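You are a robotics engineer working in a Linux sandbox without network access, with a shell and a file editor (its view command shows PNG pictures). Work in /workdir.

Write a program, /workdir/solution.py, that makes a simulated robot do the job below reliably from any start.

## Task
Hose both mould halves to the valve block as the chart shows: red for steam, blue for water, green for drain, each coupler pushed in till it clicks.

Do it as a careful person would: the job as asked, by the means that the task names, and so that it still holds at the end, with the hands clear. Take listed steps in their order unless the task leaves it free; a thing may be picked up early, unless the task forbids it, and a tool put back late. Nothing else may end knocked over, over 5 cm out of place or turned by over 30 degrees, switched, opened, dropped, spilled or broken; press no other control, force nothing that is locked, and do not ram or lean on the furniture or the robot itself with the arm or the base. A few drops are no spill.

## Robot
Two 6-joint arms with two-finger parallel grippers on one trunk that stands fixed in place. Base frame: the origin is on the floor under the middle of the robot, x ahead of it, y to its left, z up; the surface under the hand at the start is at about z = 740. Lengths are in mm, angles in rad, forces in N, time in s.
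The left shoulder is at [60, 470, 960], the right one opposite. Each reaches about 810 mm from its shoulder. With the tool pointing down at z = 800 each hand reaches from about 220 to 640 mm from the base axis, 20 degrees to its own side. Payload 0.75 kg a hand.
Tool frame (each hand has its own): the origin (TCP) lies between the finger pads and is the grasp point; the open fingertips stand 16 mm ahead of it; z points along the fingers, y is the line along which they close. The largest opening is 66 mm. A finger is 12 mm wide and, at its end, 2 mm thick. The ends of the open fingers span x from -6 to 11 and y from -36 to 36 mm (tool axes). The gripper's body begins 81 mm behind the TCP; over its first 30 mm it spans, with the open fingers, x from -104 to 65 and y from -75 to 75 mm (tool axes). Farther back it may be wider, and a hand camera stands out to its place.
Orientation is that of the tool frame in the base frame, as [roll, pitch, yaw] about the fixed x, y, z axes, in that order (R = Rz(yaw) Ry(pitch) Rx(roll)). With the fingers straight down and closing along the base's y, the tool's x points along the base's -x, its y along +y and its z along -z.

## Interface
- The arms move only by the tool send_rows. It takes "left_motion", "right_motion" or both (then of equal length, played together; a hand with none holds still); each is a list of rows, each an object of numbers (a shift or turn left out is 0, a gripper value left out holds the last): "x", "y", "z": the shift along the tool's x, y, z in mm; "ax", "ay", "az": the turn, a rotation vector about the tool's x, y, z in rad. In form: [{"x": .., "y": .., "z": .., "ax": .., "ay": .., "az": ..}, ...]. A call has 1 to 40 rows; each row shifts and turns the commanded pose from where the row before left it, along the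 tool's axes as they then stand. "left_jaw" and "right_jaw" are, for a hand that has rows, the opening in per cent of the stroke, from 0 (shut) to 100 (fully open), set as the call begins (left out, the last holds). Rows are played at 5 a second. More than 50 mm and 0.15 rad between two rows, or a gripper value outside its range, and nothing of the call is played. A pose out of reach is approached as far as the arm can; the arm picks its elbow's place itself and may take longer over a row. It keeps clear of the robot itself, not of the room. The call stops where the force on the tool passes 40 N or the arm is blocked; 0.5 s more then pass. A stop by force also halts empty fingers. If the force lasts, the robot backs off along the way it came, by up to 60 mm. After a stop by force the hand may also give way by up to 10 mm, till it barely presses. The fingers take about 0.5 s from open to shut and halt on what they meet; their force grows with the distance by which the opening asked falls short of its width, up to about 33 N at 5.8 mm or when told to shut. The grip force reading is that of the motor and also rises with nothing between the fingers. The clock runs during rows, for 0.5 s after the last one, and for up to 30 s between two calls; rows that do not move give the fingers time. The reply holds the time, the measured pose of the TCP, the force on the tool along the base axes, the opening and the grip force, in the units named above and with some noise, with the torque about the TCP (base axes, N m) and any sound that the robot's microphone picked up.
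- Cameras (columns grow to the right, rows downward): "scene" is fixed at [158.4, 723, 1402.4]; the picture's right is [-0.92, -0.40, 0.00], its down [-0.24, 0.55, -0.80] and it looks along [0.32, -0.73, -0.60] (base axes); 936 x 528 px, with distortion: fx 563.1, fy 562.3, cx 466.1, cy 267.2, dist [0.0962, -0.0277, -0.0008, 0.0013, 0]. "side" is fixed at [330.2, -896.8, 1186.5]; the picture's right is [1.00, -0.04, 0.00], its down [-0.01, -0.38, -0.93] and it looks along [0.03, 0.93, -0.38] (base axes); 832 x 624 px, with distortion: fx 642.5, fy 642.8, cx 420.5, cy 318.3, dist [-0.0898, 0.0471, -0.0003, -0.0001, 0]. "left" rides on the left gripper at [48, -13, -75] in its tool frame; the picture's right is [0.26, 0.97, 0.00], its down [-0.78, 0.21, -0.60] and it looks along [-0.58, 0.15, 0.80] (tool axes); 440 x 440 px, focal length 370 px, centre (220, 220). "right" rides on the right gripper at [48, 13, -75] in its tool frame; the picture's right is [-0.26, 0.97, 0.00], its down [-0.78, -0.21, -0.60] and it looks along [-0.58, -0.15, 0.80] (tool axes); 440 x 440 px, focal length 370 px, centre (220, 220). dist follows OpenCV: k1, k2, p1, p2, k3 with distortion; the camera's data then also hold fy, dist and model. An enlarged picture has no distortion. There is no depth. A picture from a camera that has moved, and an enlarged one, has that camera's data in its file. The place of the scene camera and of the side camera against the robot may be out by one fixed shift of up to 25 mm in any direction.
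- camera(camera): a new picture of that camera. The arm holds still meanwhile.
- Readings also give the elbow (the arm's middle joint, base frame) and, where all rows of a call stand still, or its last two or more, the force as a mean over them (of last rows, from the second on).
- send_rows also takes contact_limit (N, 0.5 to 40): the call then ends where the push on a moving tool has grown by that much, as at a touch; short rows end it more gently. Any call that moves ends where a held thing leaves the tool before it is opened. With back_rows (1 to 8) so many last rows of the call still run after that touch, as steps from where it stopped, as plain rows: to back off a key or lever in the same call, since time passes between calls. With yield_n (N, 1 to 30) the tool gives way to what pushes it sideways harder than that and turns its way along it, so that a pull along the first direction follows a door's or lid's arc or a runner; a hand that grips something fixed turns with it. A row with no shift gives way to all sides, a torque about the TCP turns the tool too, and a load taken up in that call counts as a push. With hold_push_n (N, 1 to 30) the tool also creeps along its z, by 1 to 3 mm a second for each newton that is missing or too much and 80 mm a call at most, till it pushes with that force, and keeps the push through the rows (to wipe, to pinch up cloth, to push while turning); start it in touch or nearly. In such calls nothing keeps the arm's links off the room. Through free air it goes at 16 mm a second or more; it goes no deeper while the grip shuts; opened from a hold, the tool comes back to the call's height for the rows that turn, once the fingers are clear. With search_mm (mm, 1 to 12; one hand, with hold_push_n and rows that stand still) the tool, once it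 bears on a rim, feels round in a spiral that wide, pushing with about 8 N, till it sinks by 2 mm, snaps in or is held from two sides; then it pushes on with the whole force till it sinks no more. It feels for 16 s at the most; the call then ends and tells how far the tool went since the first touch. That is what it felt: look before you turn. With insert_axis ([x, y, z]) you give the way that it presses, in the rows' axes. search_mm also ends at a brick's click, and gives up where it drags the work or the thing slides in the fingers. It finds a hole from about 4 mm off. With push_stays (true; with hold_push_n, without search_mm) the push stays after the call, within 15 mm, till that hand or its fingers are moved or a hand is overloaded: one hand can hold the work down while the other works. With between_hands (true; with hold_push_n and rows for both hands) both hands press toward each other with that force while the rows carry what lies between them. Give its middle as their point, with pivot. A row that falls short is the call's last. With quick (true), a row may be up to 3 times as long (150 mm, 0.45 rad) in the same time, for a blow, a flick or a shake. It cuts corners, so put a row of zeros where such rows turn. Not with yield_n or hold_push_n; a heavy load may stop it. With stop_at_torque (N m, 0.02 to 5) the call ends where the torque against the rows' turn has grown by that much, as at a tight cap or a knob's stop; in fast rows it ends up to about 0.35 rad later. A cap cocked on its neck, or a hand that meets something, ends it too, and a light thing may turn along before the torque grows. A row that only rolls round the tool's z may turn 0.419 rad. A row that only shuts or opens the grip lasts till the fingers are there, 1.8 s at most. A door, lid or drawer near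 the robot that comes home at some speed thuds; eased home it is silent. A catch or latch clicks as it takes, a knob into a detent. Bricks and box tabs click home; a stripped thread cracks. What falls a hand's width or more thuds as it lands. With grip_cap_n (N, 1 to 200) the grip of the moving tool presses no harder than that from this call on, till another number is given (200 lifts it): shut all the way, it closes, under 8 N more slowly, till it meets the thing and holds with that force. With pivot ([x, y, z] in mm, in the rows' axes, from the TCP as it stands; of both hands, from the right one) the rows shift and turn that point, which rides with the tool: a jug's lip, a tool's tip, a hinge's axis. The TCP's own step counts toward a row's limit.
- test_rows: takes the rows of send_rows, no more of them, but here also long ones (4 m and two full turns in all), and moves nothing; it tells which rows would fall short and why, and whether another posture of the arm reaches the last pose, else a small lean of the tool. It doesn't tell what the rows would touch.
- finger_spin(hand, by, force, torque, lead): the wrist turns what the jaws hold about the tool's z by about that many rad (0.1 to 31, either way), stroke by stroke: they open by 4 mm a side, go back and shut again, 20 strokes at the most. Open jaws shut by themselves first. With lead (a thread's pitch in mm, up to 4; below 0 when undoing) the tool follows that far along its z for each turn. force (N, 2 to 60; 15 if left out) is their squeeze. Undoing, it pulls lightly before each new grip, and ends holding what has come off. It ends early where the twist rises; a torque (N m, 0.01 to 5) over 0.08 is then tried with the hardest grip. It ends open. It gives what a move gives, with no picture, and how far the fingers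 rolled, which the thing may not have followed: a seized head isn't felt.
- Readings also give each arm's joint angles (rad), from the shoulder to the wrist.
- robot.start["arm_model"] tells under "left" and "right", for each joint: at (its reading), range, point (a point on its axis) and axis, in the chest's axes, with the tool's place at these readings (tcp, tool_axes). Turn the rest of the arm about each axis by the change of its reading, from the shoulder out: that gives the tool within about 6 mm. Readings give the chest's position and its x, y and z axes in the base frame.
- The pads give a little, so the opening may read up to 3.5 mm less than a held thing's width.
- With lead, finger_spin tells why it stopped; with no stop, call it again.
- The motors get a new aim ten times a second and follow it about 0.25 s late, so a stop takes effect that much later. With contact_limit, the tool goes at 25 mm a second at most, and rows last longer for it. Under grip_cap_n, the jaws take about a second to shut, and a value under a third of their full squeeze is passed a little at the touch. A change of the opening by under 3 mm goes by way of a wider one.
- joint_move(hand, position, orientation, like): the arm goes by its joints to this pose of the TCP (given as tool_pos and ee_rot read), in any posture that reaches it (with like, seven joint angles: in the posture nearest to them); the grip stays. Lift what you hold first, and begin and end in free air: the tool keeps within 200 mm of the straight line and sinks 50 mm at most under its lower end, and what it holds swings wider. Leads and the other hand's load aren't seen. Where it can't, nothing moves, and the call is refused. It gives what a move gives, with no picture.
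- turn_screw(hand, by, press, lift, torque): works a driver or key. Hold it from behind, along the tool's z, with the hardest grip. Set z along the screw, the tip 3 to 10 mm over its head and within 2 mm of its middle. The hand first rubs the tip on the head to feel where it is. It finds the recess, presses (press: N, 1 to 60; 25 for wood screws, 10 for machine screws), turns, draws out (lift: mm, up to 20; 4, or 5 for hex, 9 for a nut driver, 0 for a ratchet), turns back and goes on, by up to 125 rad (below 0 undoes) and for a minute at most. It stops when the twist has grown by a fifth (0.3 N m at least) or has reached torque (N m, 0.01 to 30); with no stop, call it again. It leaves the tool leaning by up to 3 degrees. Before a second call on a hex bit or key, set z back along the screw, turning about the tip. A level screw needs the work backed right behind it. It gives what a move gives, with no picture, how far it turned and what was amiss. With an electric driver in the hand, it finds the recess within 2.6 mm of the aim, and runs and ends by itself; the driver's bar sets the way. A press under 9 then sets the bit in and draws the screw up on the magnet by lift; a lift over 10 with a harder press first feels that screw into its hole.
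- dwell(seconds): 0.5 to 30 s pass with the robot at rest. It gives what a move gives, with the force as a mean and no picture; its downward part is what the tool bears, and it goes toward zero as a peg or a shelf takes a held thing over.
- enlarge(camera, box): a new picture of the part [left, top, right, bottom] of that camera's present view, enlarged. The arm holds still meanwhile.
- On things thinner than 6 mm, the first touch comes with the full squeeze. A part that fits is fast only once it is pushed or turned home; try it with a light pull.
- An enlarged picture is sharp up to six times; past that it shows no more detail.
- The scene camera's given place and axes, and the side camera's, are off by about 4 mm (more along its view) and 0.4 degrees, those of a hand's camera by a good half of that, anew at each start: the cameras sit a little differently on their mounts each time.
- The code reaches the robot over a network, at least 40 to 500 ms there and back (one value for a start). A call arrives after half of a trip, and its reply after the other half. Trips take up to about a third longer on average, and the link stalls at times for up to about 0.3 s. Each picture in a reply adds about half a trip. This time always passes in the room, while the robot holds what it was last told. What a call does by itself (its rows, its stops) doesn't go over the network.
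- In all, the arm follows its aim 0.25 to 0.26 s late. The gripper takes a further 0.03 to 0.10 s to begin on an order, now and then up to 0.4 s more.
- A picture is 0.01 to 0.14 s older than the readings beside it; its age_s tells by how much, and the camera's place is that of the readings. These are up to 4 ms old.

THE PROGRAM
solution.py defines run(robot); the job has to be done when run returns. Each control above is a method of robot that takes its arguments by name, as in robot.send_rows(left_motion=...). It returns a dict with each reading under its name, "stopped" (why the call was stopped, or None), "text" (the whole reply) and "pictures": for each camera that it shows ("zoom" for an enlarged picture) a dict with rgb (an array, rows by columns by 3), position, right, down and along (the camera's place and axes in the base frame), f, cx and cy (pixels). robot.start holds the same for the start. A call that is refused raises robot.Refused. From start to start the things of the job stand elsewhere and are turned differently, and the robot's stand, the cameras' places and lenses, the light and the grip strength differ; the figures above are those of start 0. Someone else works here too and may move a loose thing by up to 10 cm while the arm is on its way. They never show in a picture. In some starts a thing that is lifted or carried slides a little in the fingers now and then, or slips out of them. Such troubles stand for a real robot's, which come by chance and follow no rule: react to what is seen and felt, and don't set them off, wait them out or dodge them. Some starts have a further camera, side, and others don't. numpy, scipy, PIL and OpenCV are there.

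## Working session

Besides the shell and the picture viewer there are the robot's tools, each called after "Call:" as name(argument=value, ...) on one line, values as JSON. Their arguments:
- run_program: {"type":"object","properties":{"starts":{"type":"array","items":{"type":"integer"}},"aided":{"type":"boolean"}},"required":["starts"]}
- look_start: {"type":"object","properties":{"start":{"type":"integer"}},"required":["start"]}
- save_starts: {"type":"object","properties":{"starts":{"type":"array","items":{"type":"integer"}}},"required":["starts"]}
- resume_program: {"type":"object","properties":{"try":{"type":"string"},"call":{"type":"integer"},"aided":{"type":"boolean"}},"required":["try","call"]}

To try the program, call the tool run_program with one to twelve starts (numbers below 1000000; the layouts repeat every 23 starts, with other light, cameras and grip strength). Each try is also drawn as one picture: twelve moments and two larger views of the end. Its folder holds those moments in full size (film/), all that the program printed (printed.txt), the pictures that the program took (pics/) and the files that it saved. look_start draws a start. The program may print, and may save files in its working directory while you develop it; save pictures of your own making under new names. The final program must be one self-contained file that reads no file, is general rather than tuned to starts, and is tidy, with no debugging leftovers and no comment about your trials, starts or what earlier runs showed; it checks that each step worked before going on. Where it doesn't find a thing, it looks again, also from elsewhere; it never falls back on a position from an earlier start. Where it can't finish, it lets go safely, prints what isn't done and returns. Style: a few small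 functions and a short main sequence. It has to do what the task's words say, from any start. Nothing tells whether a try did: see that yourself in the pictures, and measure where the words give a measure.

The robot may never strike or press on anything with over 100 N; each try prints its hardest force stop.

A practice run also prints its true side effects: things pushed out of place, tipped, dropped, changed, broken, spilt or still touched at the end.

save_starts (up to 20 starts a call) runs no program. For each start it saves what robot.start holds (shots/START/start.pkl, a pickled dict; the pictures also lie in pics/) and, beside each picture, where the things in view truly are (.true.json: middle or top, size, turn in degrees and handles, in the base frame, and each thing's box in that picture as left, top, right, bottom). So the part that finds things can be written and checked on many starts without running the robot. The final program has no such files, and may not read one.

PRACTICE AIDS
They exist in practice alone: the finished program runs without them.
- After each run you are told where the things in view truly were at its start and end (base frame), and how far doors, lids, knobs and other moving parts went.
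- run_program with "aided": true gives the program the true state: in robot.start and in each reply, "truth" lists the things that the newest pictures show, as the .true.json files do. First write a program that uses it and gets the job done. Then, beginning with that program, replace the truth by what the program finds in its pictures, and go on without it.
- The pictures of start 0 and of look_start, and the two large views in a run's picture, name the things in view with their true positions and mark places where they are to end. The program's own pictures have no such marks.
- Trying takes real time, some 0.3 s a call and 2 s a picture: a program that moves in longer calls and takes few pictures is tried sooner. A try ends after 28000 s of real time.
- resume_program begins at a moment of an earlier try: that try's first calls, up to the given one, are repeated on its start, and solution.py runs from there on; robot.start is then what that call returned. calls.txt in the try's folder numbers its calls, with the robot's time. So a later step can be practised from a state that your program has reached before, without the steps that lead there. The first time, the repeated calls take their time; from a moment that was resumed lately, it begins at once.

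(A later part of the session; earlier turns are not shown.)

Call:
run_program(starts=[0,1,5,8,13])

```text
start 0: the program ran to its end; ended at 100 s after 96 calls; force stops 1, the hardest at 53 N; side effects: none; picture: runs/014_start0/film.png
truly, at the start (base frame, mm): green hose middle [367.0, 251.0, 752.0]; green coupler middle [428.0, 351.0, 749.0], turned -47.0 degrees; green coupler middle [466.0, 316.0, 750.0], turned -40.0 degrees; red hose middle [320.0, 234.0, 749.0]; red coupler middle [438.0, 214.0, 750.0], turned -117.0 degrees; red coupler middle [409.0, 156.0, 749.0], turned -112.0 degrees; blue hose middle [317.0, -11.0, 745.0]; blue coupler middle [416.0, 57.0, 749.0], turned -73.0 degrees; blue coupler middle [437.0, -11.0, 749.0], turned -73.0 degrees; green hose middle [342.0, -106.0, 745.0]; green coupler middle [457.0, -70.0, 749.0], turned -90.0 degrees; green coupler middle [457.0, -142.0, 749.0], turned -90.0 degrees; blue hose middle [273.0, -248.0, 745.0]; blue coupler middle [369.0, -176.0, 749.0], turned -70.0 degrees; blue coupler middle [393.0, -244.0, 749.0], turned -70.0 degrees; red hose middle [362.0, -413.0, 745.0]
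truly, at the end (base frame, mm): green hose middle [387.0, 229.0, 749.0]; green coupler middle [420.0, 343.0, 749.0], turned -33.0 degrees; green coupler middle [470.0, 313.0, 749.0], turned -29.0 degrees; red hose middle [376.0, 136.0, 758.0]; red coupler middle [469.0, 213.0, 749.0], turned -74.0 degrees; red coupler middle [506.0, 98.0, 779.0], turned -90.0 degrees; blue hose middle [397.0, 146.0, 773.0]; blue coupler middle [505.0, 239.0, 779.0], turned -89.0 degrees; blue coupler middle [506.0, 53.0, 780.0], turned -92.0 degrees; green hose middle [342.0, -106.0, 745.0]; green coupler middle [457.0, -70.0, 749.0], turned -90.0 degrees; green coupler middle [457.0, -142.0, 749.0], turned -90.0 degrees; blue hose middle [273.0, -248.0, 745.0]; blue coupler middle [369.0, -176.0, 749.0], turned -70.0 degrees; blue coupler middle [393.0, -244.0, 749.0], turned -70.0 degrees; red hose middle [362.0, -413.0, 745.0]
4 ok; 1 ok; 3 ok; 0 the fingers closed on 14 mm, which is no coupler;

start 1: the program crashed; ended at 124 s after 107 calls; force stops 1, the hardest at 40 N; side effects: none; picture: runs/014_start1/film.png
truly, at the start (base frame, mm): green hose middle [403.0, 380.0, 745.0]; green coupler middle [521.0, 403.0, 749.0], turned -96.0 degrees; green coupler middle [514.0, 332.0, 749.0], turned -96.0 degrees; red hose middle [384.0, 288.0, 745.0]; red coupler middle [504.0, 282.0, 749.0], turned -110.0 degrees; red coupler middle [480.0, 215.0, 749.0], turned -110.0 degrees; blue hose middle [368.0, 141.0, 745.0]; blue coupler middle [486.0, 166.0, 749.0], turned -95.0 degrees; blue coupler middle [479.0, 94.0, 749.0], turned -95.0 degrees; green hose middle [362.0, -21.0, 745.0]; green coupler middle [479.0, 10.0, 749.0], turned -93.0 degrees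; green coupler middle [475.0, -62.0, 749.0], turned -92.0 degrees; blue hose middle [311.0, -184.0, 745.0]; blue coupler middle [429.0, -161.0, 749.0], turned -96.0 degrees; blue coupler middle [422.0, -232.0, 749.0], turned -96.0 degrees; red hose middle [354.0, -318.0, 745.0]
truly, at the end (base frame, mm): green hose middle [403.0, 380.0, 745.0]; green coupler middle [521.0, 403.0, 749.0], turned -96.0 degrees; green coupler middle [513.0, 329.0, 749.0], turned -97.0 degrees; red hose middle [433.0, 215.0, 759.0]; red coupler middle [511.0, 344.0, 769.0], turned -48.0 degrees; red coupler middle [555.0, 149.0, 780.0], turned -91.0 degrees; blue hose middle [457.0, 213.0, 785.0]; blue coupler middle [555.0, 289.0, 780.0], turned -88.0 degrees; blue coupler middle [556.0, 103.0, 780.0], turned -93.0 degrees; green hose middle [362.0, -21.0, 745.0]; green coupler middle [479.0, 10.0, 749.0], turned -93.0 degrees; green coupler middle [475.0, -62.0, 749.0], turned -92.0 degrees; blue hose middle [311.0, -184.0, 745.0]; blue coupler middle [429.0, -161.0, 749.0], turned -96.0 degrees; blue coupler middle [422.0, -232.0, 749.0], turned -96.0 degrees; red hose middle [354.0, -318.0, 745.0]
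4 ok; 1 no click; 3 ok; 0 the coupler cannot be made out between the fingers; Traceback (most recent call last):
  File "<frozen runpy>", line 203, in _run_module_as_main
  File "<frozen runpy>", line 88, in _run_code
  File "solution.py", line 733, in run
    let_go(arm)
    ~~~~~~^^^^^
  File "solution.py", line 612, in let_go
    arm.move(shifted(T, -30 * T[:3, 2]), shifted(T, -30 * T[:3, 2] + 60 * UP))
    ~~~~~~~~^^^^^^^^^^^^^^^^^^^^^^^^^^^^^^^^^^^^^^^^^^^^^^^^^^^^^^^^^^^^^^^^^^
  File "solution.py", line 407, in move
    raise Trouble('the move was stopped: %s' % reply['stopped'])
<run_path>.Trouble: the move was stopped: stopped in row 3 (left hand): the force on the tool passed its limit at 40 N (the readings are from after the stop); the commanded pose is now the measured one

start 5: the program ran to its end; ended at 123 s after 93 calls; force stops 0; side effects: none; picture: runs/014_start5/film.png
truly, at the start (base frame, mm): green hose middle [318.0, 417.0, 745.0]; green coupler middle [435.0, 390.0, 749.0], turned -120.0 degrees; green coupler middle [399.0, 328.0, 749.0], turned -120.0 degrees; red hose middle [283.0, 165.0, 745.0]; red coupler middle [370.0, 248.0, 749.0], turned -64.0 degrees; red coupler middle [402.0, 184.0, 749.0], turned -64.0 degrees; blue hose middle [280.0, 69.0, 745.0]; blue coupler middle [388.0, 121.0, 749.0], turned -82.0 degrees; blue coupler middle [399.0, 49.0, 749.0], turned -82.0 degrees; green hose middle [272.0, -45.0, 745.0]; green coupler middle [386.0, -6.0, 749.0], turned -88.0 degrees; green coupler middle [388.0, -78.0, 749.0], turned -88.0 degrees; blue hose middle [270.0, -165.0, 745.0]; blue coupler middle [384.0, -126.0, 749.0], turned -88.0 degrees; blue coupler middle [386.0, -198.0, 749.0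], turned -88.0 degrees; red hose middle [353.0, -304.0, 745.0]
truly, at the end (base frame, mm): green hose middle [318.0, 417.0, 745.0]; green coupler middle [435.0, 390.0, 749.0], turned -120.0 degrees; green coupler middle [399.0, 328.0, 749.0], turned -120.0 degrees; red hose middle [369.0, 178.0, 757.0]; red coupler middle [435.0, 292.0, 749.0], turned -53.0 degrees; red coupler middle [506.0, 148.0, 780.0], turned -91.0 degrees; blue hose middle [398.0, 194.0, 772.0]; blue coupler middle [506.0, 289.0, 780.0], turned -88.0 degrees; blue coupler middle [506.0, 103.0, 780.0], turned -92.0 degrees; green hose middle [272.0, -45.0, 745.0]; green coupler middle [386.0, -6.0, 749.0], turned -88.0 degrees; green coupler middle [388.0, -78.0, 749.0], turned -88.0 degrees; blue hose middle [270.0, -165.0, 745.0]; blue coupler middle [384.0, -126.0, 749.0], turned -88.0 degrees; blue coupler middle [386.0, -198.0, 749.0], turned -88.0 degrees; red hose middle [353.0, -304.0, 745.0]
4 ok; 1 ok; 3 ok; 0 the coupler is not where it was;

start 8: the program ran to its end; ended at 136 s after 116 calls; force stops 0; side effects: none; picture: runs/014_start8/film.png
truly, at the start (base frame, mm): green hose middle [308.0, 451.0, 745.0]; green coupler middle [404.0, 524.0, 749.0], turned -70.0 degrees; green coupler middle [429.0, 457.0, 749.0], turned -70.0 degrees; red hose middle [399.0, 314.0, 745.0]; red coupler middle [514.0, 349.0, 749.0], turned -90.0 degrees; red coupler middle [513.0, 277.0, 749.0], turned -90.0 degrees; blue hose middle [376.0, 203.0, 745.0]; blue coupler middle [496.0, 210.0, 749.0], turned -104.0 degrees; blue coupler middle [479.0, 140.0, 749.0], turned -104.0 degrees; green hose middle [348.0, 46.0, 745.0]; green coupler middle [464.0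, 79.0, 749.0], turned -92.0 degrees; green coupler middle [462.0, 7.0, 749.0], turned -92.0 degrees; blue hose middle [364.0, -109.0, 745.0]; blue coupler middle [466.0, -44.0, 749.0], turned -75.0 degrees; blue coupler middle [485.0, -113.0, 749.0], turned -75.0 degrees; red hose middle [377.0, -239.0, 745.0]
truly, at the end (base frame, mm): green hose middle [308.0, 451.0, 745.0]; green coupler middle [404.0, 524.0, 749.0], turned -70.0 degrees; green coupler middle [429.0, 457.0, 749.0], turned -70.0 degrees; red hose middle [448.0, 330.0, 766.0]; red coupler middle [556.0, 439.0, 780.0], turned -87.0 degrees; red coupler middle [550.0, 248.0, 779.0], turned -91.0 degrees; blue hose middle [448.0, 312.0, 769.0]; blue coupler middle [556.0, 390.0, 779.0], turned -91.0 degrees; blue coupler middle [551.0, 204.0, 780.0], turned -95.0 degrees; green hose middle [348.0, 46.0, 745.0]; green coupler middle [464.0, 79.0, 749.0], turned -92.0 degrees; green coupler middle [462.0, 7.0, 749.0], turned -92.0 degrees; blue hose middle [364.0, -109.0, 745.0]; blue coupler middle [466.0, -44.0, 749.0], turned -75.0 degrees; blue coupler middle [485.0, -113.0, 749.0], turned -75.0 degrees; red hose middle [377.0, -239.0, 745.0]
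4 no click; 1 ok; 3 no click; 0 ok;

start 13: the program ran to its end; ended at 117 s after 106 calls; force stops 0; side effects: none; picture: runs/014_start13/film.png
truly, at the start (base frame, mm): green hose middle [261.0, 473.0, 745.0]; green coupler middle [379.0, 447.0, 749.0], turned -120.0 degrees; green coupler middle [343.0, 384.0, 749.0], turned -120.0 degrees; red hose middle [299.0, 241.0, 745.0]; red coupler middle [393.0, 316.0, 749.0], turned -69.0 degrees; red coupler middle [419.0, 249.0, 749.0], turned -69.0 degrees; blue hose middle [379.0, 96.0, 745.0]; blue coupler middle [479.0, 162.0, 749.0], turned -74.0 degrees; blue coupler middle [500.0, 93.0, 749.0], turned -74.0 degrees; green hose middle [333.0, -5.0, 745.0]; green coupler middle [447.0, 39.0, 749.0], turned -85.0 degrees; green coupler middle [447.0, -32.0, 749.0], turned -85.0 degrees; blue hose middle [349.0, -136.0, 745.0]; blue coupler middle [453.0, -77.0, 749.0], turned -78.0 degrees; blue coupler middle [469.0, -147.0, 749.0], turned -78.0 degrees; red hose middle [313.0, -316.0, 745.0]
truly, at the end (base frame, mm): green hose middle [261.0, 473.0, 745.0]; green coupler middle [379.0, 447.0, 749.0], turned -120.0 degrees; green coupler middle [343.0, 384.0, 749.0], turned -120.0 degrees; red hose middle [449.0, 292.0, 763.0]; red coupler middle [556.0, 389.0, 780.0], turned -88.0 degrees; red coupler middle [556.0, 199.0, 780.0], turned -91.0 degrees; blue hose middle [449.0, 245.0, 769.0]; blue coupler middle [556.0, 339.0, 780.0], turned -89.0 degrees; blue coupler middle [556.0, 153.0, 780.0], turned -92.0 degrees; green hose middle [333.0, -5.0, 745.0]; green coupler middle [447.0, 39.0, 749.0], turned -85.0 degrees; green coupler middle [447.0, -32.0, 749.0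], turned -85.0 degrees; blue hose middle [349.0, -136.0, 745.0]; blue coupler middle [453.0, -77.0, 749.0], turned -78.0 degrees; blue coupler middle [469.0, -147.0, 749.0], turned -78.0 degrees; red hose middle [313.0, -316.0, 745.0]
4 ok; 1 ok; 3 ok; 0 no click;
```

```bash
cd /workdir && grep -v '^   off' runs/014_start0/log.txt | cut -c1-250 | head -75
```

```text
survey [0, 1, 2, 3, 4, 5, 6, 7, 8, 9, 10, 11] [515.22 -22.13  -0.01  -0.04   0.11   0.     0.32   0.19   0.  ] [ 0.87  0.08  0.   -1.55 -0.07  2.16 -0.42  1.81 -0.48] [-0.12  0.11  0.03 -0.17  1.36 -0.49 -2.56  2.76  1.2 ]
[<B [405.2  53.8 749.2] [0.951, 0.309, 0.022] q0.68>, <B [430.  -14.  741.2] [0.956, 0.292, 0.038] q0.63>, <B [ 356.7 -180.6  749.5] [0.939, 0.342, 0.029] q0.75>, <B [ 379.8 -247.2  751.9] [0.939, 0.345, 0.007] q0.77>]
l t 19.60 at [372.6  38.2 926.5] lag [  7 -10  17  -5 -11   0] F [-7.70, 9.90, -1.10] w 66.00
PIC 1 over
PLAN 4 <B [428.4 -17.2 744.4] [0.948, 0.316, 0.046] q0.60> 0.35 -0.15 0
l t 22.60 at [417.6 -15.6 820. ] lag [  2   3  -1  -4 -11   9] F [-7.90, 11.70, 2.00] w 33.00
close look <B [428.4 -17.2 744.4] [0.948, 0.316, 0.046] q0.60> <B [426.6 -14.5 748.4] [0.957, 0.288, 0.027] q0.74>
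PIC 2 close
l t 23.60 at [425.6 -18.8 805.4] lag [ -3   6  16  -1 -15  -2] F [1.10, -1.30, 2.80] w 33.00
l t 24.30 at [426.8 -14.4 778.5] lag [ -1  -4  28  -8 -13  10] F [0.90, -1.50, 2.40] w 33.00
l t 25.30 at [426.5 -11.7 760.7] lag [  2  -5  34 -12 -25  18] F [0.00, -1.00, 4.90] w 33.10
l t 26.50 at [426.7 -11.9 760.5] lag [  2  -4  33 -12 -21  19] F [-2.00, 1.90, 4.70] w 17.30
held <B [ 5.4 -0.8 11.2] [-0.94, 0.001, 0.341] q0.74>
l t 28.90 at [441.2  48.8 798.9] lag [ 2  8  9 -8 -8  9] F [2.00, -0.80, 1.80] w 17.30
l t 29.70 at [446.8  49.2 793.2] lag [ -8   7 -10  -2  -2  -3] F [-7.20, 8.50, 1.20] w 17.30
l t 30.70 at [464.9  51.7 793.5] lag [  0   3   5 -10 -13  10] F [-8.80, 10.30, 1.30] w 17.30
find held <B [ 5.6  0.8 10.4] [-0.937, 0.024, 0.349] q0.59> was <B [ 5.4 -0.  11.2] [-0.94, 0.0, 0.341] q0.74>
port [-0.1   0.49 -0.06] 0.54
PIC 3 port
l t 31.70 at [466.8  48.7 790.6] lag [ -3   1   7 -16 -15   5] F [-6.10, 6.00, 1.60] w 17.30
   tip [-15.09  -1.12  -1.21] angle [ 0.34 -0.36]
l t 32.60 at [474.9  48.3 790.1] lag [ -4  -3   8 -16  -8   2] F [-8.40, 10.00, 1.60] w 17.30
   tip [-6.91 -1.66 -1.5 ] angle [-0.05  0.14]
l t 33.50 at [479.8  50.7 792.1] lag [ -5  -2   6  -9 -10   1] F [-9.00, 10.10, 0.50] w 17.30
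   tip [-1.97  0.85  0.56] angle [-0.11  0.17]
l t 34.80 at [486.5  50.1 791. ] lag [ -8  -3   6  -6 -16  -4] F [-7.20, 6.10, 3.30] w 17.30
   tip [ 4.69  0.48 -0.73] angle [ 0.15 -0.11]
PUSH 24
l t 36.00 at [495.2  50.9 790.6] lag [-103  -14   -7  -56  -20    2] F [-23.10, 6.80, -0.60] w 17.20
   tip [13.55  0.86 -0.51] angle [-0.69  0.86]
PUSH 28
l t 36.80 at [497.4  51.1 791. ] lag [-117  -18   -5  -63  -22    5] F [-21.30, -0.20, -3.10] w 17.20 heard: snap
   tip [15.79  0.97  0.07] angle [-0.81  1.14]
l t 38.00 at [497.2  50.8 791.4] lag [  2   0   3 -10  -2   4] F [-9.30, 9.60, 1.90] w 17.20
   tip [15.52  0.75  0.21] angle [-0.63  0.78]
l t 39.40 at [496.5  51.1 791.1] lag [  2  -2   7 -15 -10   5] F [-4.90, 6.50, 0.20] w 33.10
l t 40.60 at [484.7  53.3 861. ] lag [  3 -31   3  -8   1  -1] F [-0.10, 0.40, -4.80] w 33.10
l t 42.60 at [401.  154.2 934.7] lag [  3 -20   6  -9   3   0] F [8.90, -7.80, -0.60] w 66.00
PIC 4 over
PLAN 1 <B [484.7 101.5 742.2] [0.99, -0.109, 0.092] q0.72> 0.35 0 0
l t 45.00 at [474.3 102.8 821.2] lag [  4  10   0 -15  -1  12] F [0.50, 1.00, 3.20] w 33.00
close look <B [484.7 101.5 742.2] [0.99, -0.109, 0.092] q0.72> <B [481.  103.9 749.6] [0.991, -0.135, 0.017] q0.80>
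PIC 5 close
l t 46.00 at [477.4 105.9 792.9] lag [ -1  16 -21  -4   6  -1] F [-7.00, 7.10, 2.20] w 33.00
l t 46.80 at [479.7 102.2 777. ] lag [ -5  11 -17 -10  -1   5] F [-7.90, 6.40, 3.20] w 33.00
l t 47.80 at [483.1 100.9 759.3] lag [ -7  10  -9 -10   0   6] F [-4.30, 3.80, 3.50] w 33.00
l t 48.90 at [483.7 100.9 758.6] lag [ -6   8  -8 -10   3   5] F [-3.20, 1.80, 3.10] w 17.30
held <B [6.2 2.6 7.2] [-0.937, 0.002, 0.349] q0.80>
l t 51.50 at [444.2 233.4 795.1] lag [ -2  11   9 -37  -4  29] F [1.30, -1.10, 1.70] w 17.30
l t 52.30 at [451.8 235.3 790.5] lag [ -5   7  -4 -26   1  13] F [-6.80, 3.00, 1.50] w 17.30
l t 53.30 at [464.9 237.5 787.5] lag [ -6   4  -5 -26   6  10] F [-6.10, 3.80, 2.40] w 17.30
find held <B [6.2 0.7 7.8] [-0.935, 0.002, 0.353] q0.69> was <B [6.2 0.  7.2] [-0.937, 0.0, 0.349] q0.80>
port [-0.11 -0.09 -0.27] 0.65
PIC 6 port
l t 54.50 at [470.9 237.1 789.1] lag [ -9   4  -4 -28   2   9] F [-6.50, 4.20, 0.90] w 17.30
   tip [-13.97  -0.35  -0.2 ] angle [ 0.07 -0.24]
l t 55.50 at [476.2 237.8 788.6] lag [-10   6  -9 -29   3   7] F [-7.40, 4.00, 1.60] w 17.30
   tip [-8.66  0.36 -0.64] angle [ 0.08 -0.13]
l t 56.50 at [483.1 238.1 788.9] lag [ -9   7 -12 -23   7   5] F [-8.10, 2.90, 1.30] w 17.30
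   tip [-1.72  0.63 -0.17] angle [-0.16  0.15]
l t 57.50 at [488.4 237.4 788.1] lag [-12   7 -16 -19   4   1] F [-9.50, 3.50, 3.00] w 16.60
   tip [ 3.54  0.08 -1.2 ] angle [-0.07 -0.24]
PUSH 24
l t 58.50 at [495.9 238.1 788.7] lag [-62  -7 -31 -47 -16  11] F [-22.30, 1.70, 0.50] w 16.50
   tip [11.12  0.36 -0.33] angle [-0.86  0.22]
PUSH 28
l t 59.20 at [498.9 238.1 789.1] lag [-67 -12 -26 -56 -20  18] F [-20.80, 0.90, -1.50] w 16.50 heard: snap
   tip [14.14  0.42  0.16] angle [-0.9   0.39]
l t 60.20 at [499.2 237.7 789. ] lag [  3   0   0 -15   5   5] F [2.50, -1.10, 1.10] w 16.40
   tip [14.37  0.18 -0.06] angle [-0.46  0.25]
l t 61.60 at [499.7 238.3 789.2] lag [ 3  0  0 -7  5 -2] F [0.80, 0.40, -0.70] w 33.40
l t 62.80 at [485.3 241.5 864.8] lag [  5 -18 -12 -11   7   1] F [-0.50, 0.50, -3.80] w 33.40
[<R [431.7 215.8 746.9] [0.892, -0.451, -0.024] q0.74>, <R [403.6 154.4 738.2] [0.927, -0.375, 0.022] q0.64>, <R [ 451.4 -354.7  747.2] [0.954, 0.3, 0.028] q0.80>, <R [ 476.4 -422.   737.4] [0.967, 0.252, 0.03] q0.79>]
l t 65.60 at [346.3 184.  920.8] lag [  3 -17  -9  -7   2   0] F [-0.30, 1.10, -5.80] w 66.00
PIC 7 over
```

```bash
cd /workdir; ls; ls src runs | head -80; cat build.sh; cat src/debug.py src/a_core.py
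```

```text
__pycache__
build.sh
pics
runs
shots
solution.py
src
start0
w
runs:
003_start0
004_start0
005_start0
005_start5
006_start0
007_start0
008_start0
009_start0
010_start0
011_start0
012_start0
013_start0
013_start1
013_start18
013_start23
013_start7
014_start0
014_start1
014_start13
014_start5
014_start8

src:
a_core.py
b_bench.py
c_skills.py
d_main.py
debug.py
#!/bin/bash
cd /workdir
if [ "$1" = final ]; then cat src/a_core.py src/b_bench.py src/c_skills.py src/d_main.py | grep -v '#D$' > solution.py
else cat src/debug.py src/a_core.py src/b_bench.py src/c_skills.py src/d_main.py > solution.py; fi
python3 -m py_compile solution.py && wc -l solution.py
import numpy as np, cv2, time
np.set_printoptions(precision=2, suppress=True, linewidth=250)
_log = open('log.txt', 'w'); _n = [0]
def _s(x):
    if isinstance(x, tuple) and hasattr(x, 'quality'): return '<%s %s %s q%.2f>' % (' RBG'[x.colour], np.round(x.at, 1), np.round(x.axis, 3).tolist(), x.quality)
    if isinstance(x, list): return '[' + ', '.join(map(_s, x)) + ']'
    if isinstance(x, float): return '%.2f' % x
    return str(x)
def log(*a): print(*map(_s, a), file=_log, flush=True)
def log_reply(arm, r):
    known = ('t:', 'left_', 'right_', 'chest', 'left joints', 'right joints', 'stops so')
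    log(arm.side[0], 't', r['t'], 'at', arm.hand[:3, 3].round(1), 'lag', ((arm.aim - arm.q) * 1e3).round().astype(int), 'F', r[arm.side + '_force'], 'w', arm.width, *[l for l in r['text'].split('\n') if not l.startswith(known)])
def keep(view, tag):
    im = cv2.resize(np.ascontiguousarray(view.rgb[:, :, ::-1]), None, fx=2, fy=2, interpolation=cv2.INTER_CUBIC)
    for px, e, ok, _ in getattr(view, 'fits', []):
        for a, b, o in zip(px, e, ok):
            cv2.circle(im, tuple(np.int32((a + .5) * 8)), 5, (255, 255, 255), -1, shift=2)
            if o: cv2.circle(im, tuple(np.int32((b + .5) * 8)), 5, (255, 0, 255), -1, shift=2)
    _n[0] += 1; cv2.imwrite('k%03d_%s.jpg' % (_n[0], tag), im); log('PIC', _n[0], tag)
"""Hose both mould halves to the valve block, colour to colour, each coupler pushed in till it clicks.

The row of ports serves as a calibration target for both arms and their cameras. All poses are
4 x 4 matrices in the true base frame; lengths are in mm, angles in rad, forces in N.
"""
from collections import namedtuple

import cv2
import numpy as np
from scipy import ndimage
from scipy.optimize import least_squares
from scipy.spatial.transform import Rotation

UP = np.array([0., 0., 1.])
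TABLE = 740.
AXIS_Z = TABLE + 9.5                 # height of a lying coupler's axis
PORT_Z = TABLE + 40.
RED, BLUE, GREEN, BRASS = 1, 2, 3, 4
COLOUR_NAMES = {RED: 'red', BLUE: 'blue', GREEN: 'green'}
HUES = np.array([[0, 0, 0], [.82, -.41, -.41], [-.62, -.15, .77], [-.68, .73, -.05], [.56, .23, -.79]])

# The twelve ports from left to right: mould A, valves to A, valves to B, mould B.
PORT_ALONG = np.array([310, 260, 210, 118, 72, 26, -26, -72, -118, -210, -260, -310.])
PORT_COLOUR = np.array([RED, BLUE, GREEN] * 4)
PORT_BLOCK = np.array([0] * 3 + [1] * 6 + [2] * 3)
GROUP_NAMES = ('mould A', 'valve to A', 'valve to B', 'mould B')
DISC_RADIUS = 15.5

# A coupler is measured along its axis from the middle of its colour band.
TIP = 35.5
NIPPLE = 15.

STIFFNESS = np.array([100., 350., 390., 50., 140., 10.])   # of the joints, N m / rad
REACH = 585.                         # from shoulder to wrist, with the elbow still bent
WRIST = 200.                         # from wrist to TCP

Part = namedtuple('Part', 'colour at axis quality')


class Trouble(Exception):
    """A step did not work and has to be begun anew."""


# ---------------------------------------------------------------- geometry

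def unit(v):
    return v / np.linalg.norm(v, axis=-1, keepdims=True)


def norm(v):
    return np.linalg.norm(v, axis=-1)


def direction(yaw, tilt=0.):
    return np.array([np.cos(yaw) * np.cos(tilt), np.sin(yaw) * np.cos(tilt), np.sin(tilt)])


def across(axis):
    """The level direction to the left of an axis, and the one above it."""
    left = unit(np.array([-axis[1], axis[0], 0.]))
    return left, np.cross(axis, left)


def pose(position, axes):
    T = np.eye(4)
    T[:3, :3], T[:3, 3] = axes, position
    return T


def shifted(T, by):
    return pose(T[:3, 3] + by, T[:3, :3])


def turn(rotvec):
    return Rotation.from_rotvec(rotvec).as_matrix()


def difference(T, start):
    """Shift and rotation vector that lead from one pose to another."""
    spin = Rotation.from_matrix(T[..., :3, :3] @ np.swapaxes(start[..., :3, :3], -1, -2))
    return np.concatenate([T[..., :3, 3] - start[..., :3, 3], spin.as_rotvec()], -1)


def hand_axes(axis, pitch=0., roll=0.):
    """Fingers down astride an axis and looking along it, then leaning back and to the right."""
    left, up = across(axis)
    return turn(roll * axis) @ turn(-pitch * left) @ np.column_stack([-axis, left, -up])


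# ---------------------------------------------------------------- pictures

class View:
    """A hand picture with its pixels sorted by colour."""

    def __init__(self, arm, picture):
        self.arm, self.q = arm, arm.q
        self.f, self.centre = picture['f'], np.array([picture['cx'], picture['cy']]) - .5
        self.rgb = picture['rgb']  #D
        self.image = cv2.GaussianBlur(picture['rgb'].astype(np.float32), (0, 0), .9) / np.float32(arm.white)
        lifted = self.image + .04
        a, b = np.log(lifted[..., 0] / lifted[..., 1]), np.log(lifted[..., 2] / lifted[..., 1])
        self.label = np.select(
            [lifted.max(2) < .17, (a > .33) & (b > .05 - .5 * a) & (b > -.3), (b > .25) & (a < -.1),
             (a < -.25) & (b < .05), (b < -.3) & (a > -.05)], [0, RED, BLUE, GREEN, BRASS], 0).astype(np.uint8)
        self.place()

    def place(self):
        T = self.arm.camera_pose(self.q)
        self.eye, self.axes = T[:3, 3], T[:3, :3]

    def pixel(self, points):
        seen = (points - self.eye) @ self.axes
        return seen[..., :2] / np.maximum(seen[..., 2:], 1) * self.f + self.centre

    def ray(self, pixels):
        flat = (pixels - self.centre) / self.f
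        return unit(np.concatenate([flat, np.ones_like(flat[..., :1])], -1) @ self.axes.T)

    def on_level(self, pixels, z):
        ray = self.ray(pixels)
        return self.eye + ray * (z - self.eye[2]) / np.minimum(ray[..., 2:], -1e-3)

    def colours(self, pixels):
        return ndimage.map_coordinates(self.label, [pixels[..., 1], pixels[..., 0]], order=0)

    def edges(self, pixels, normals, inner, outer, reach):
        """Where the colour turns from inner to outer along each normal, and whether it does."""
        steps = np.linspace(-reach, reach, 2 * int(max(8, 2 * reach)) + 1)
        lines = pixels[:, None] + steps[:, None] * normals[:, None]
        hue = unit(HUES[inner] - HUES[outer])
        profile = sum(hue[:, k, None] * ndimage.map_coordinates(self.image[..., k], [lines[..., 1], lines[..., 0]], order=1)
                      for k in range(3))
        slope = -np.gradient(profile, steps, axis=1)
        peak, top = slope.argmax(1), slope.max(1)
        weight = np.maximum(slope - .6 * top[:, None], 0) * (abs(steps - steps[peak, None]) < 3)
        found = pixels + normals * (weight @ steps / (weight.sum(1) + 1e-9))[:, None]
        good = (top > .008) & (peak > 0) & (peak < len(steps) - 1) & (abs(found - len(self.label) / 2) < len(self.label) / 2 - 4).all(1)
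        return found, good & (self.colours(found - 3 * normals) == inner) & (self.colours(found + 3 * normals) == outer)


def surface(at, axis, eye, along, around, radius):
    """Points and normals on a round part; `around` runs from -1 to 1 over the side that the eye sees."""
    left, up = across(axis)
    x, y = (eye - at) @ up, (eye - at) @ left
    angle = np.arctan2(y, x) + around * np.arccos(np.minimum(radius / np.hypot(x, y), .9))
    normal = np.cos(angle)[..., None] * up + np.sin(angle)[..., None] * left
    return at + along[..., None] * axis + radius[..., None] * normal, normal


# Outline points of a coupler: along, around, radius, outward way along the axis (0 on the flanks),
# inner and outer colour (-1 is the band's own).
COUPLER_OUTLINE = np.array(
    [(s, t, 9.5, way, inner, outer) for t in np.linspace(-.8, .8, 17)
     for s, way, inner, outer in ((-4.5, -1, -1, BRASS), (4.5, 1, -1, BRASS), (19., 1, BRASS, 0))]
    + [(s, t, 9.5, 0, -1, 0) for t in (-1, 1) for s in np.linspace(-3, 3, 5)]
    + [(s, t, 9.5, 0, BRASS, 0) for t in (-1, 1) for s in np.linspace(9.5, 17, 6)]
    + [(s, t, 9.35, 0, BRASS, 0) for t in (-1, 1) for s in (-6.5, -5.5, 5.5, 6.8)]).T


def coupler_outline(colour, at, axis, eye):
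    along, around, radius, way, inner, outer = COUPLER_OUTLINE
    points, normal = surface(at, axis, eye, along, around, radius)
    rim = way[:, None] != 0
    return (points, np.where(rim, np.cross(axis, normal), axis), np.where(rim, way[:, None] * axis, normal),
            np.where(inner < 0, colour, inner).astype(int), outer.astype(int))


def disc_outline(colour, at, axis, eye):
    left, up = across(axis)
    angle = np.linspace(0, 2 * np.pi, 72, endpoint=False)[:, None]
    normal = np.cos(angle) * up + np.sin(angle) * left
    return at + DISC_RADIUS * normal, np.cross(axis, normal), normal, np.full(72, colour), np.zeros(72, int)


def fit(view, outline, part, depth_spread, tilt_spread, yaw_spread=.4, reaches=(4, 2.5, 1)):
    """Move a part till its outline lies on the picture's edges; quality is the share that does."""
    ray = unit(part.at - view.eye)
    basis = np.array([*across(ray), ray])
    scale = view.f / norm(part.at - view.eye)
    angles = np.array([np.arctan2(part.axis[1], part.axis[0]), np.arcsin(part.axis[2])])
    prior = (.1 / np.array([10, 10, depth_spread, yaw_spread, tilt_spread])) ** 2

    def model(x):
        return outline(part.colour, part.at + x[:3] @ basis, direction(*angles + x[3:]), view.eye)

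    def misfit(x):
        return ((view.pixel(model(x)[0]) - found) * normals).sum(1)[good] / scale

    x = np.zeros(5)
    for reach in reaches:
        points, tangent, outward, inner, outer = model(x)
        pixels = view.pixel(points)
        normals = unit(view.pixel(points + .1 * tangent) - pixels)[:, ::-1] * [1, -1]
        normals *= np.sign(((view.pixel(points + .1 * outward) - pixels) * normals).sum(1))[:, None]
        found, good = view.edges(pixels, normals, inner, outer, max(2.5, reach * scale))
        if good.sum() < 10:
            return part._replace(quality=0.)
        error = misfit(x)
        slope = np.array([misfit(x + 1e-4 * e) - error for e in np.eye(5)]).T / 1e-4
        step = np.zeros(5)
        for width in np.array([8, 4, 2, 1, 1, 1]) * (.1 * reach + .05):
            weight = 1 / (1 + ((error + slope @ step) / width) ** 2)
            step = -np.linalg.solve(slope.T * weight @ slope + np.diag(prior), slope.T * weight @ error + prior * x)
        x = x + step
    quality = (abs(misfit(x)) < max(.3, .8 / scale)).sum() / len(good)
    view.__dict__.setdefault('fits', []).append((view.pixel(model(x)[0]), found, good, misfit(x)))  #D
    return Part(part.colour, part.at + x[:3] @ basis, direction(*angles + x[3:]), quality)


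def likeness(view, colour, at, axis):
    """Share of a coupler's near side that shows the colours it should."""
    along, around = np.meshgrid([-3., 0, 3, -7, 7, 10, 13, 16, 19], np.linspace(-.6, .6, 5))
    seen = view.colours(view.pixel(surface(at, axis, view.eye, along, around, np.array(9.4))[0]))
    return .45 * (seen[:, :3] == colour).mean() + .1 * (seen[:, 3] == BRASS).mean() + .45 * (seen[:, 4:] == BRASS).mean()


def find_discs(view):
    """Ports: colour discs round a dark hole."""
    for colour in COLOUR_NAMES:
        contours, tree = cv2.findContours(np.uint8(view.label == colour), cv2.RETR_CCOMP, cv2.CHAIN_APPROX_NONE)
        for hole, (_, _, _, parent) in zip(contours, tree[0] if contours else []):
            if parent < 0 or len(hole) < 8 or not .04 < cv2.contourArea(hole) / cv2.contourArea(contours[parent]) < .3:
                continue
            ray = view.ray(hole[:, 0].mean(0))
            depth = view.f * DISC_RADIUS / cv2.minEnclosingCircle(contours[parent])[1]
            guess = Part(colour, view.eye + ray * depth / (ray @ view.axes[:, 2]), direction(0), 0)
            disc = fit(view, disc_outline, guess, 30, .1, .2)
            if disc.quality > .8 and abs(disc.at[2] - PORT_Z) < 60:
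                yield disc


def find_couplers(view, colour):
    """Couplers: a colour band with brass on both sides, the longer piece towards the nipple."""
    rows, columns = np.indices(view.label.shape)
    pixel_size = norm(view.on_level(np.dstack([columns, rows]), AXIS_Z) - view.eye) / view.f
    to_brass = cv2.distanceTransform(np.uint8(view.label != BRASS), cv2.DIST_L2, 3) * pixel_size
    count, index, _, middles = cv2.connectedComponentsWithStats(np.uint8((view.label == colour) & (to_brass < 6)), connectivity=4)
    axes = np.array([direction(yaw) for yaw in np.arange(0, 2 * np.pi, .2)])
    found = []
    for i in range(1, count):
        size = pixel_size[index == i]
        if len(size) < 15 or (size ** 2).sum() < 25 or size.mean() > 2:
            continue

        def centre(axis, z):
            back = -view.ray(middles[i])
            bulge = 7.4 * unit(back - (back @ axis) * axis)
            return view.on_level(middles[i], z + bulge[2]) - bulge

        best = None
        for z in (AXIS_Z, PORT_Z):
            scores = np.array([likeness(view, colour, centre(axis, z), axis) for axis in axes])
            if scores.max() > .45 and (best is None or best.quality < .55):
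                axis = unit(np.maximum(scores - scores.max() + .15, 0) @ axes)
                part = fit(view, coupler_outline, Part(colour, centre(axis, z), axis, 0), 10, .15)
                if best is None or part.quality > best.quality:
                    best = part
        if best and best.quality > .25 and likeness(view, colour, best.at, best.axis) > .55:
            found.append(best)
    return distinct(found)


def distinct(parts):
    """Of several sightings of one thing, the clearest."""
    kept = []
    for part in sorted(parts, key=lambda p: -p.quality):
        if all(other.colour != part.colour or norm((other.at - part.at)[:2]) > 15 for other in kept):
            kept.append(part)
    return kept


# ---------------------------------------------------------------- arms

class Arm:
    """One arm: `q` are its joint readings, `aim` what it was told, `errors` its calibration."""

    def __init__(self, robot, side):
        self.robot, self.side = robot, side
        self.sign = 1 if side == 'left' else -1
        model = robot.start['arm_model'][side]
        self.used = [j for j, (low, high) in enumerate(model['range']) if high > low]
        self.rest = np.array(model['at'])[self.used]
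        chest = np.array(robot.start['chest position']).round()
        points = np.array(model['point'])[self.used] + chest
        self.shoulder = points[1]
        self.twists = []
        for axis, point in zip(unit(np.array(model['axis'])[self.used]), points):
            spin = np.cross(np.eye(3), axis)
            self.twists.append(np.block([[spin, -spin @ point[:, None]], [np.zeros(4)]]))
        self.home = pose(model['tcp'] + chest, Rotation.from_matrix(np.transpose(model['tool_axes'])).as_matrix())
        self.errors = np.zeros(12)       # joint offsets, then shift and turn of the camera on its mount
        self.note(robot.start)
        self.aim = self.q
        picture = robot.start['pictures'][side]
        self.mount = np.linalg.inv(self.forward(self.q)) @ self.picture_pose(picture)
        near = picture['rgb'][:140].reshape(-1, 3).astype(float)
        self.white = np.median(near[near.sum(1) >= np.median(near.sum(1))], 0)
        self.holding = False

    @staticmethod
    def picture_pose(picture):
        axes = np.transpose([picture['right'], picture['down'], picture['along']])
        return pose(picture['position'], Rotation.from_matrix(axes).as_matrix())

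    def forward(self, q):
        T = self.home
        for j in reversed(range(6)):
            angle, twist = (q - self.rest)[..., j, None, None], self.twists[j]
            T = (np.eye(4) + np.sin(angle) * twist + (1 - np.cos(angle)) * (twist @ twist)) @ T
        return T

    def jacobian(self, q):
        return difference(self.forward(q + 1e-5 * np.eye(6)), self.forward(q)).T / 1e-5

    def inverse(self, T, q):
        for _ in range(40):
            step = np.linalg.solve(self.jacobian(q), difference(T, self.forward(q)))
            q = q + step / max(1, abs(step).max() / .3)
            if abs(step).max() < 1e-5:
                break
        return q

    def stretch(self, T):
        return norm(T[:3, 3] - WRIST * T[:3, 2] - self.shoulder)

    def joints_for(self, T):
        """The readings at which the hand truly has this pose, or comes nearest to it."""
        out = T[:3, 3] - WRIST * T[:3, 2] - self.shoulder
        T = shifted(T, unit(out) * min(0, REACH + 12 - norm(out)))
        q = self.rest.copy()
        q[0] = -np.arctan2(out[1], out[0])
        q[5] = q[0] + np.arctan2(-T[1, 0], -T[0, 0])
        q = self.inverse(T, q) - self.errors[:6]
        q[5] = np.clip((q[5] + np.pi) % (2 * np.pi) - np.pi, -3, 3)
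        return q

    @property
    def hand(self):
        return self.forward(self.q + self.errors[:6])

    def camera_pose(self, q, errors=None):
        errors = self.errors if errors is None else errors
        return self.forward(q + errors[:6]) @ self.mount @ pose(errors[6:9], turn(errors[9:]))

    def note(self, reply):
        read = pose(reply[self.side + '_tool_pos'], Rotation.from_euler('xyz', reply[self.side + '_ee_rot']).as_matrix())
        self.q = self.inverse(read, np.array(reply[self.side + '_joint angles'])[self.used])
        self.width = reply[self.side + '_width']

    def look(self):
        picture = self.robot.camera(camera=self.side)['pictures'][self.side]
        self.q = self.inverse(self.picture_pose(picture) @ np.linalg.inv(self.mount), self.q)
        return View(self, picture)

    def rows_to(self, goal, step):
        """Rows along a straight line to these joint angles; they become the aim."""
        path = self.forward(np.linspace(self.aim, goal, 30))
        turned = norm(difference(path[1:], path[:-1])[:, 3:]).max() * 29
        count = int(max(norm(path[-1, :3, 3] - path[0, :3, 3]) / step, turned / .14)) + 1
        path = self.forward(np.linspace(self.aim, goal, count + 1))
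        path[:, :3, 3] = np.linspace(path[0, :3, 3], path[-1, :3, 3], count + 1)
        self.aim = goal
        steps = difference(np.linalg.inv(path[:-1]) @ path[1:], np.eye(4))
        return [dict(zip(('x', 'y', 'z', 'ax', 'ay', 'az'), row.tolist())) for row in steps]

    def send(self, rows, jaw=None, **options):
        if jaw is not None:
            options[self.side + '_jaw'] = min(100., jaw / .66)
        for first in range(0, len(rows), 40):
            reply = self.robot.send_rows(**{self.side + '_motion': rows[first:first + 40]}, **options)
            self.note(reply)
            log_reply(self, reply)  #D
            if reply['stopped']:
                self.aim = self.q
                break
        return reply

    def move(self, *poses, step=45., exact=False, still=0, jaw=None):
        """Through these poses. An exact move goes on the way it came and makes up for the present lag."""
        lag = self.aim - self.q if exact else 0
        rows = [row for T in poses for row in self.rows_to(self.joints_for(T) + lag, step)]
        reply = self.send(rows + [{'x': 0.}] * still, jaw)
        log('   off', difference(self.hand, poses[-1])[:3], np.degrees(difference(self.hand, poses[-1])[3:]))  #D
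        if self.holding and self.width < 12:
            self.holding = False
            raise Trouble('the coupler slipped out of the fingers')
        if reply['stopped']:
            raise Trouble('the move was stopped: %s' % reply['stopped'])

    def grip(self, jaw, rows=1):
        self.send([{'x': 0.}] * rows, jaw)
```

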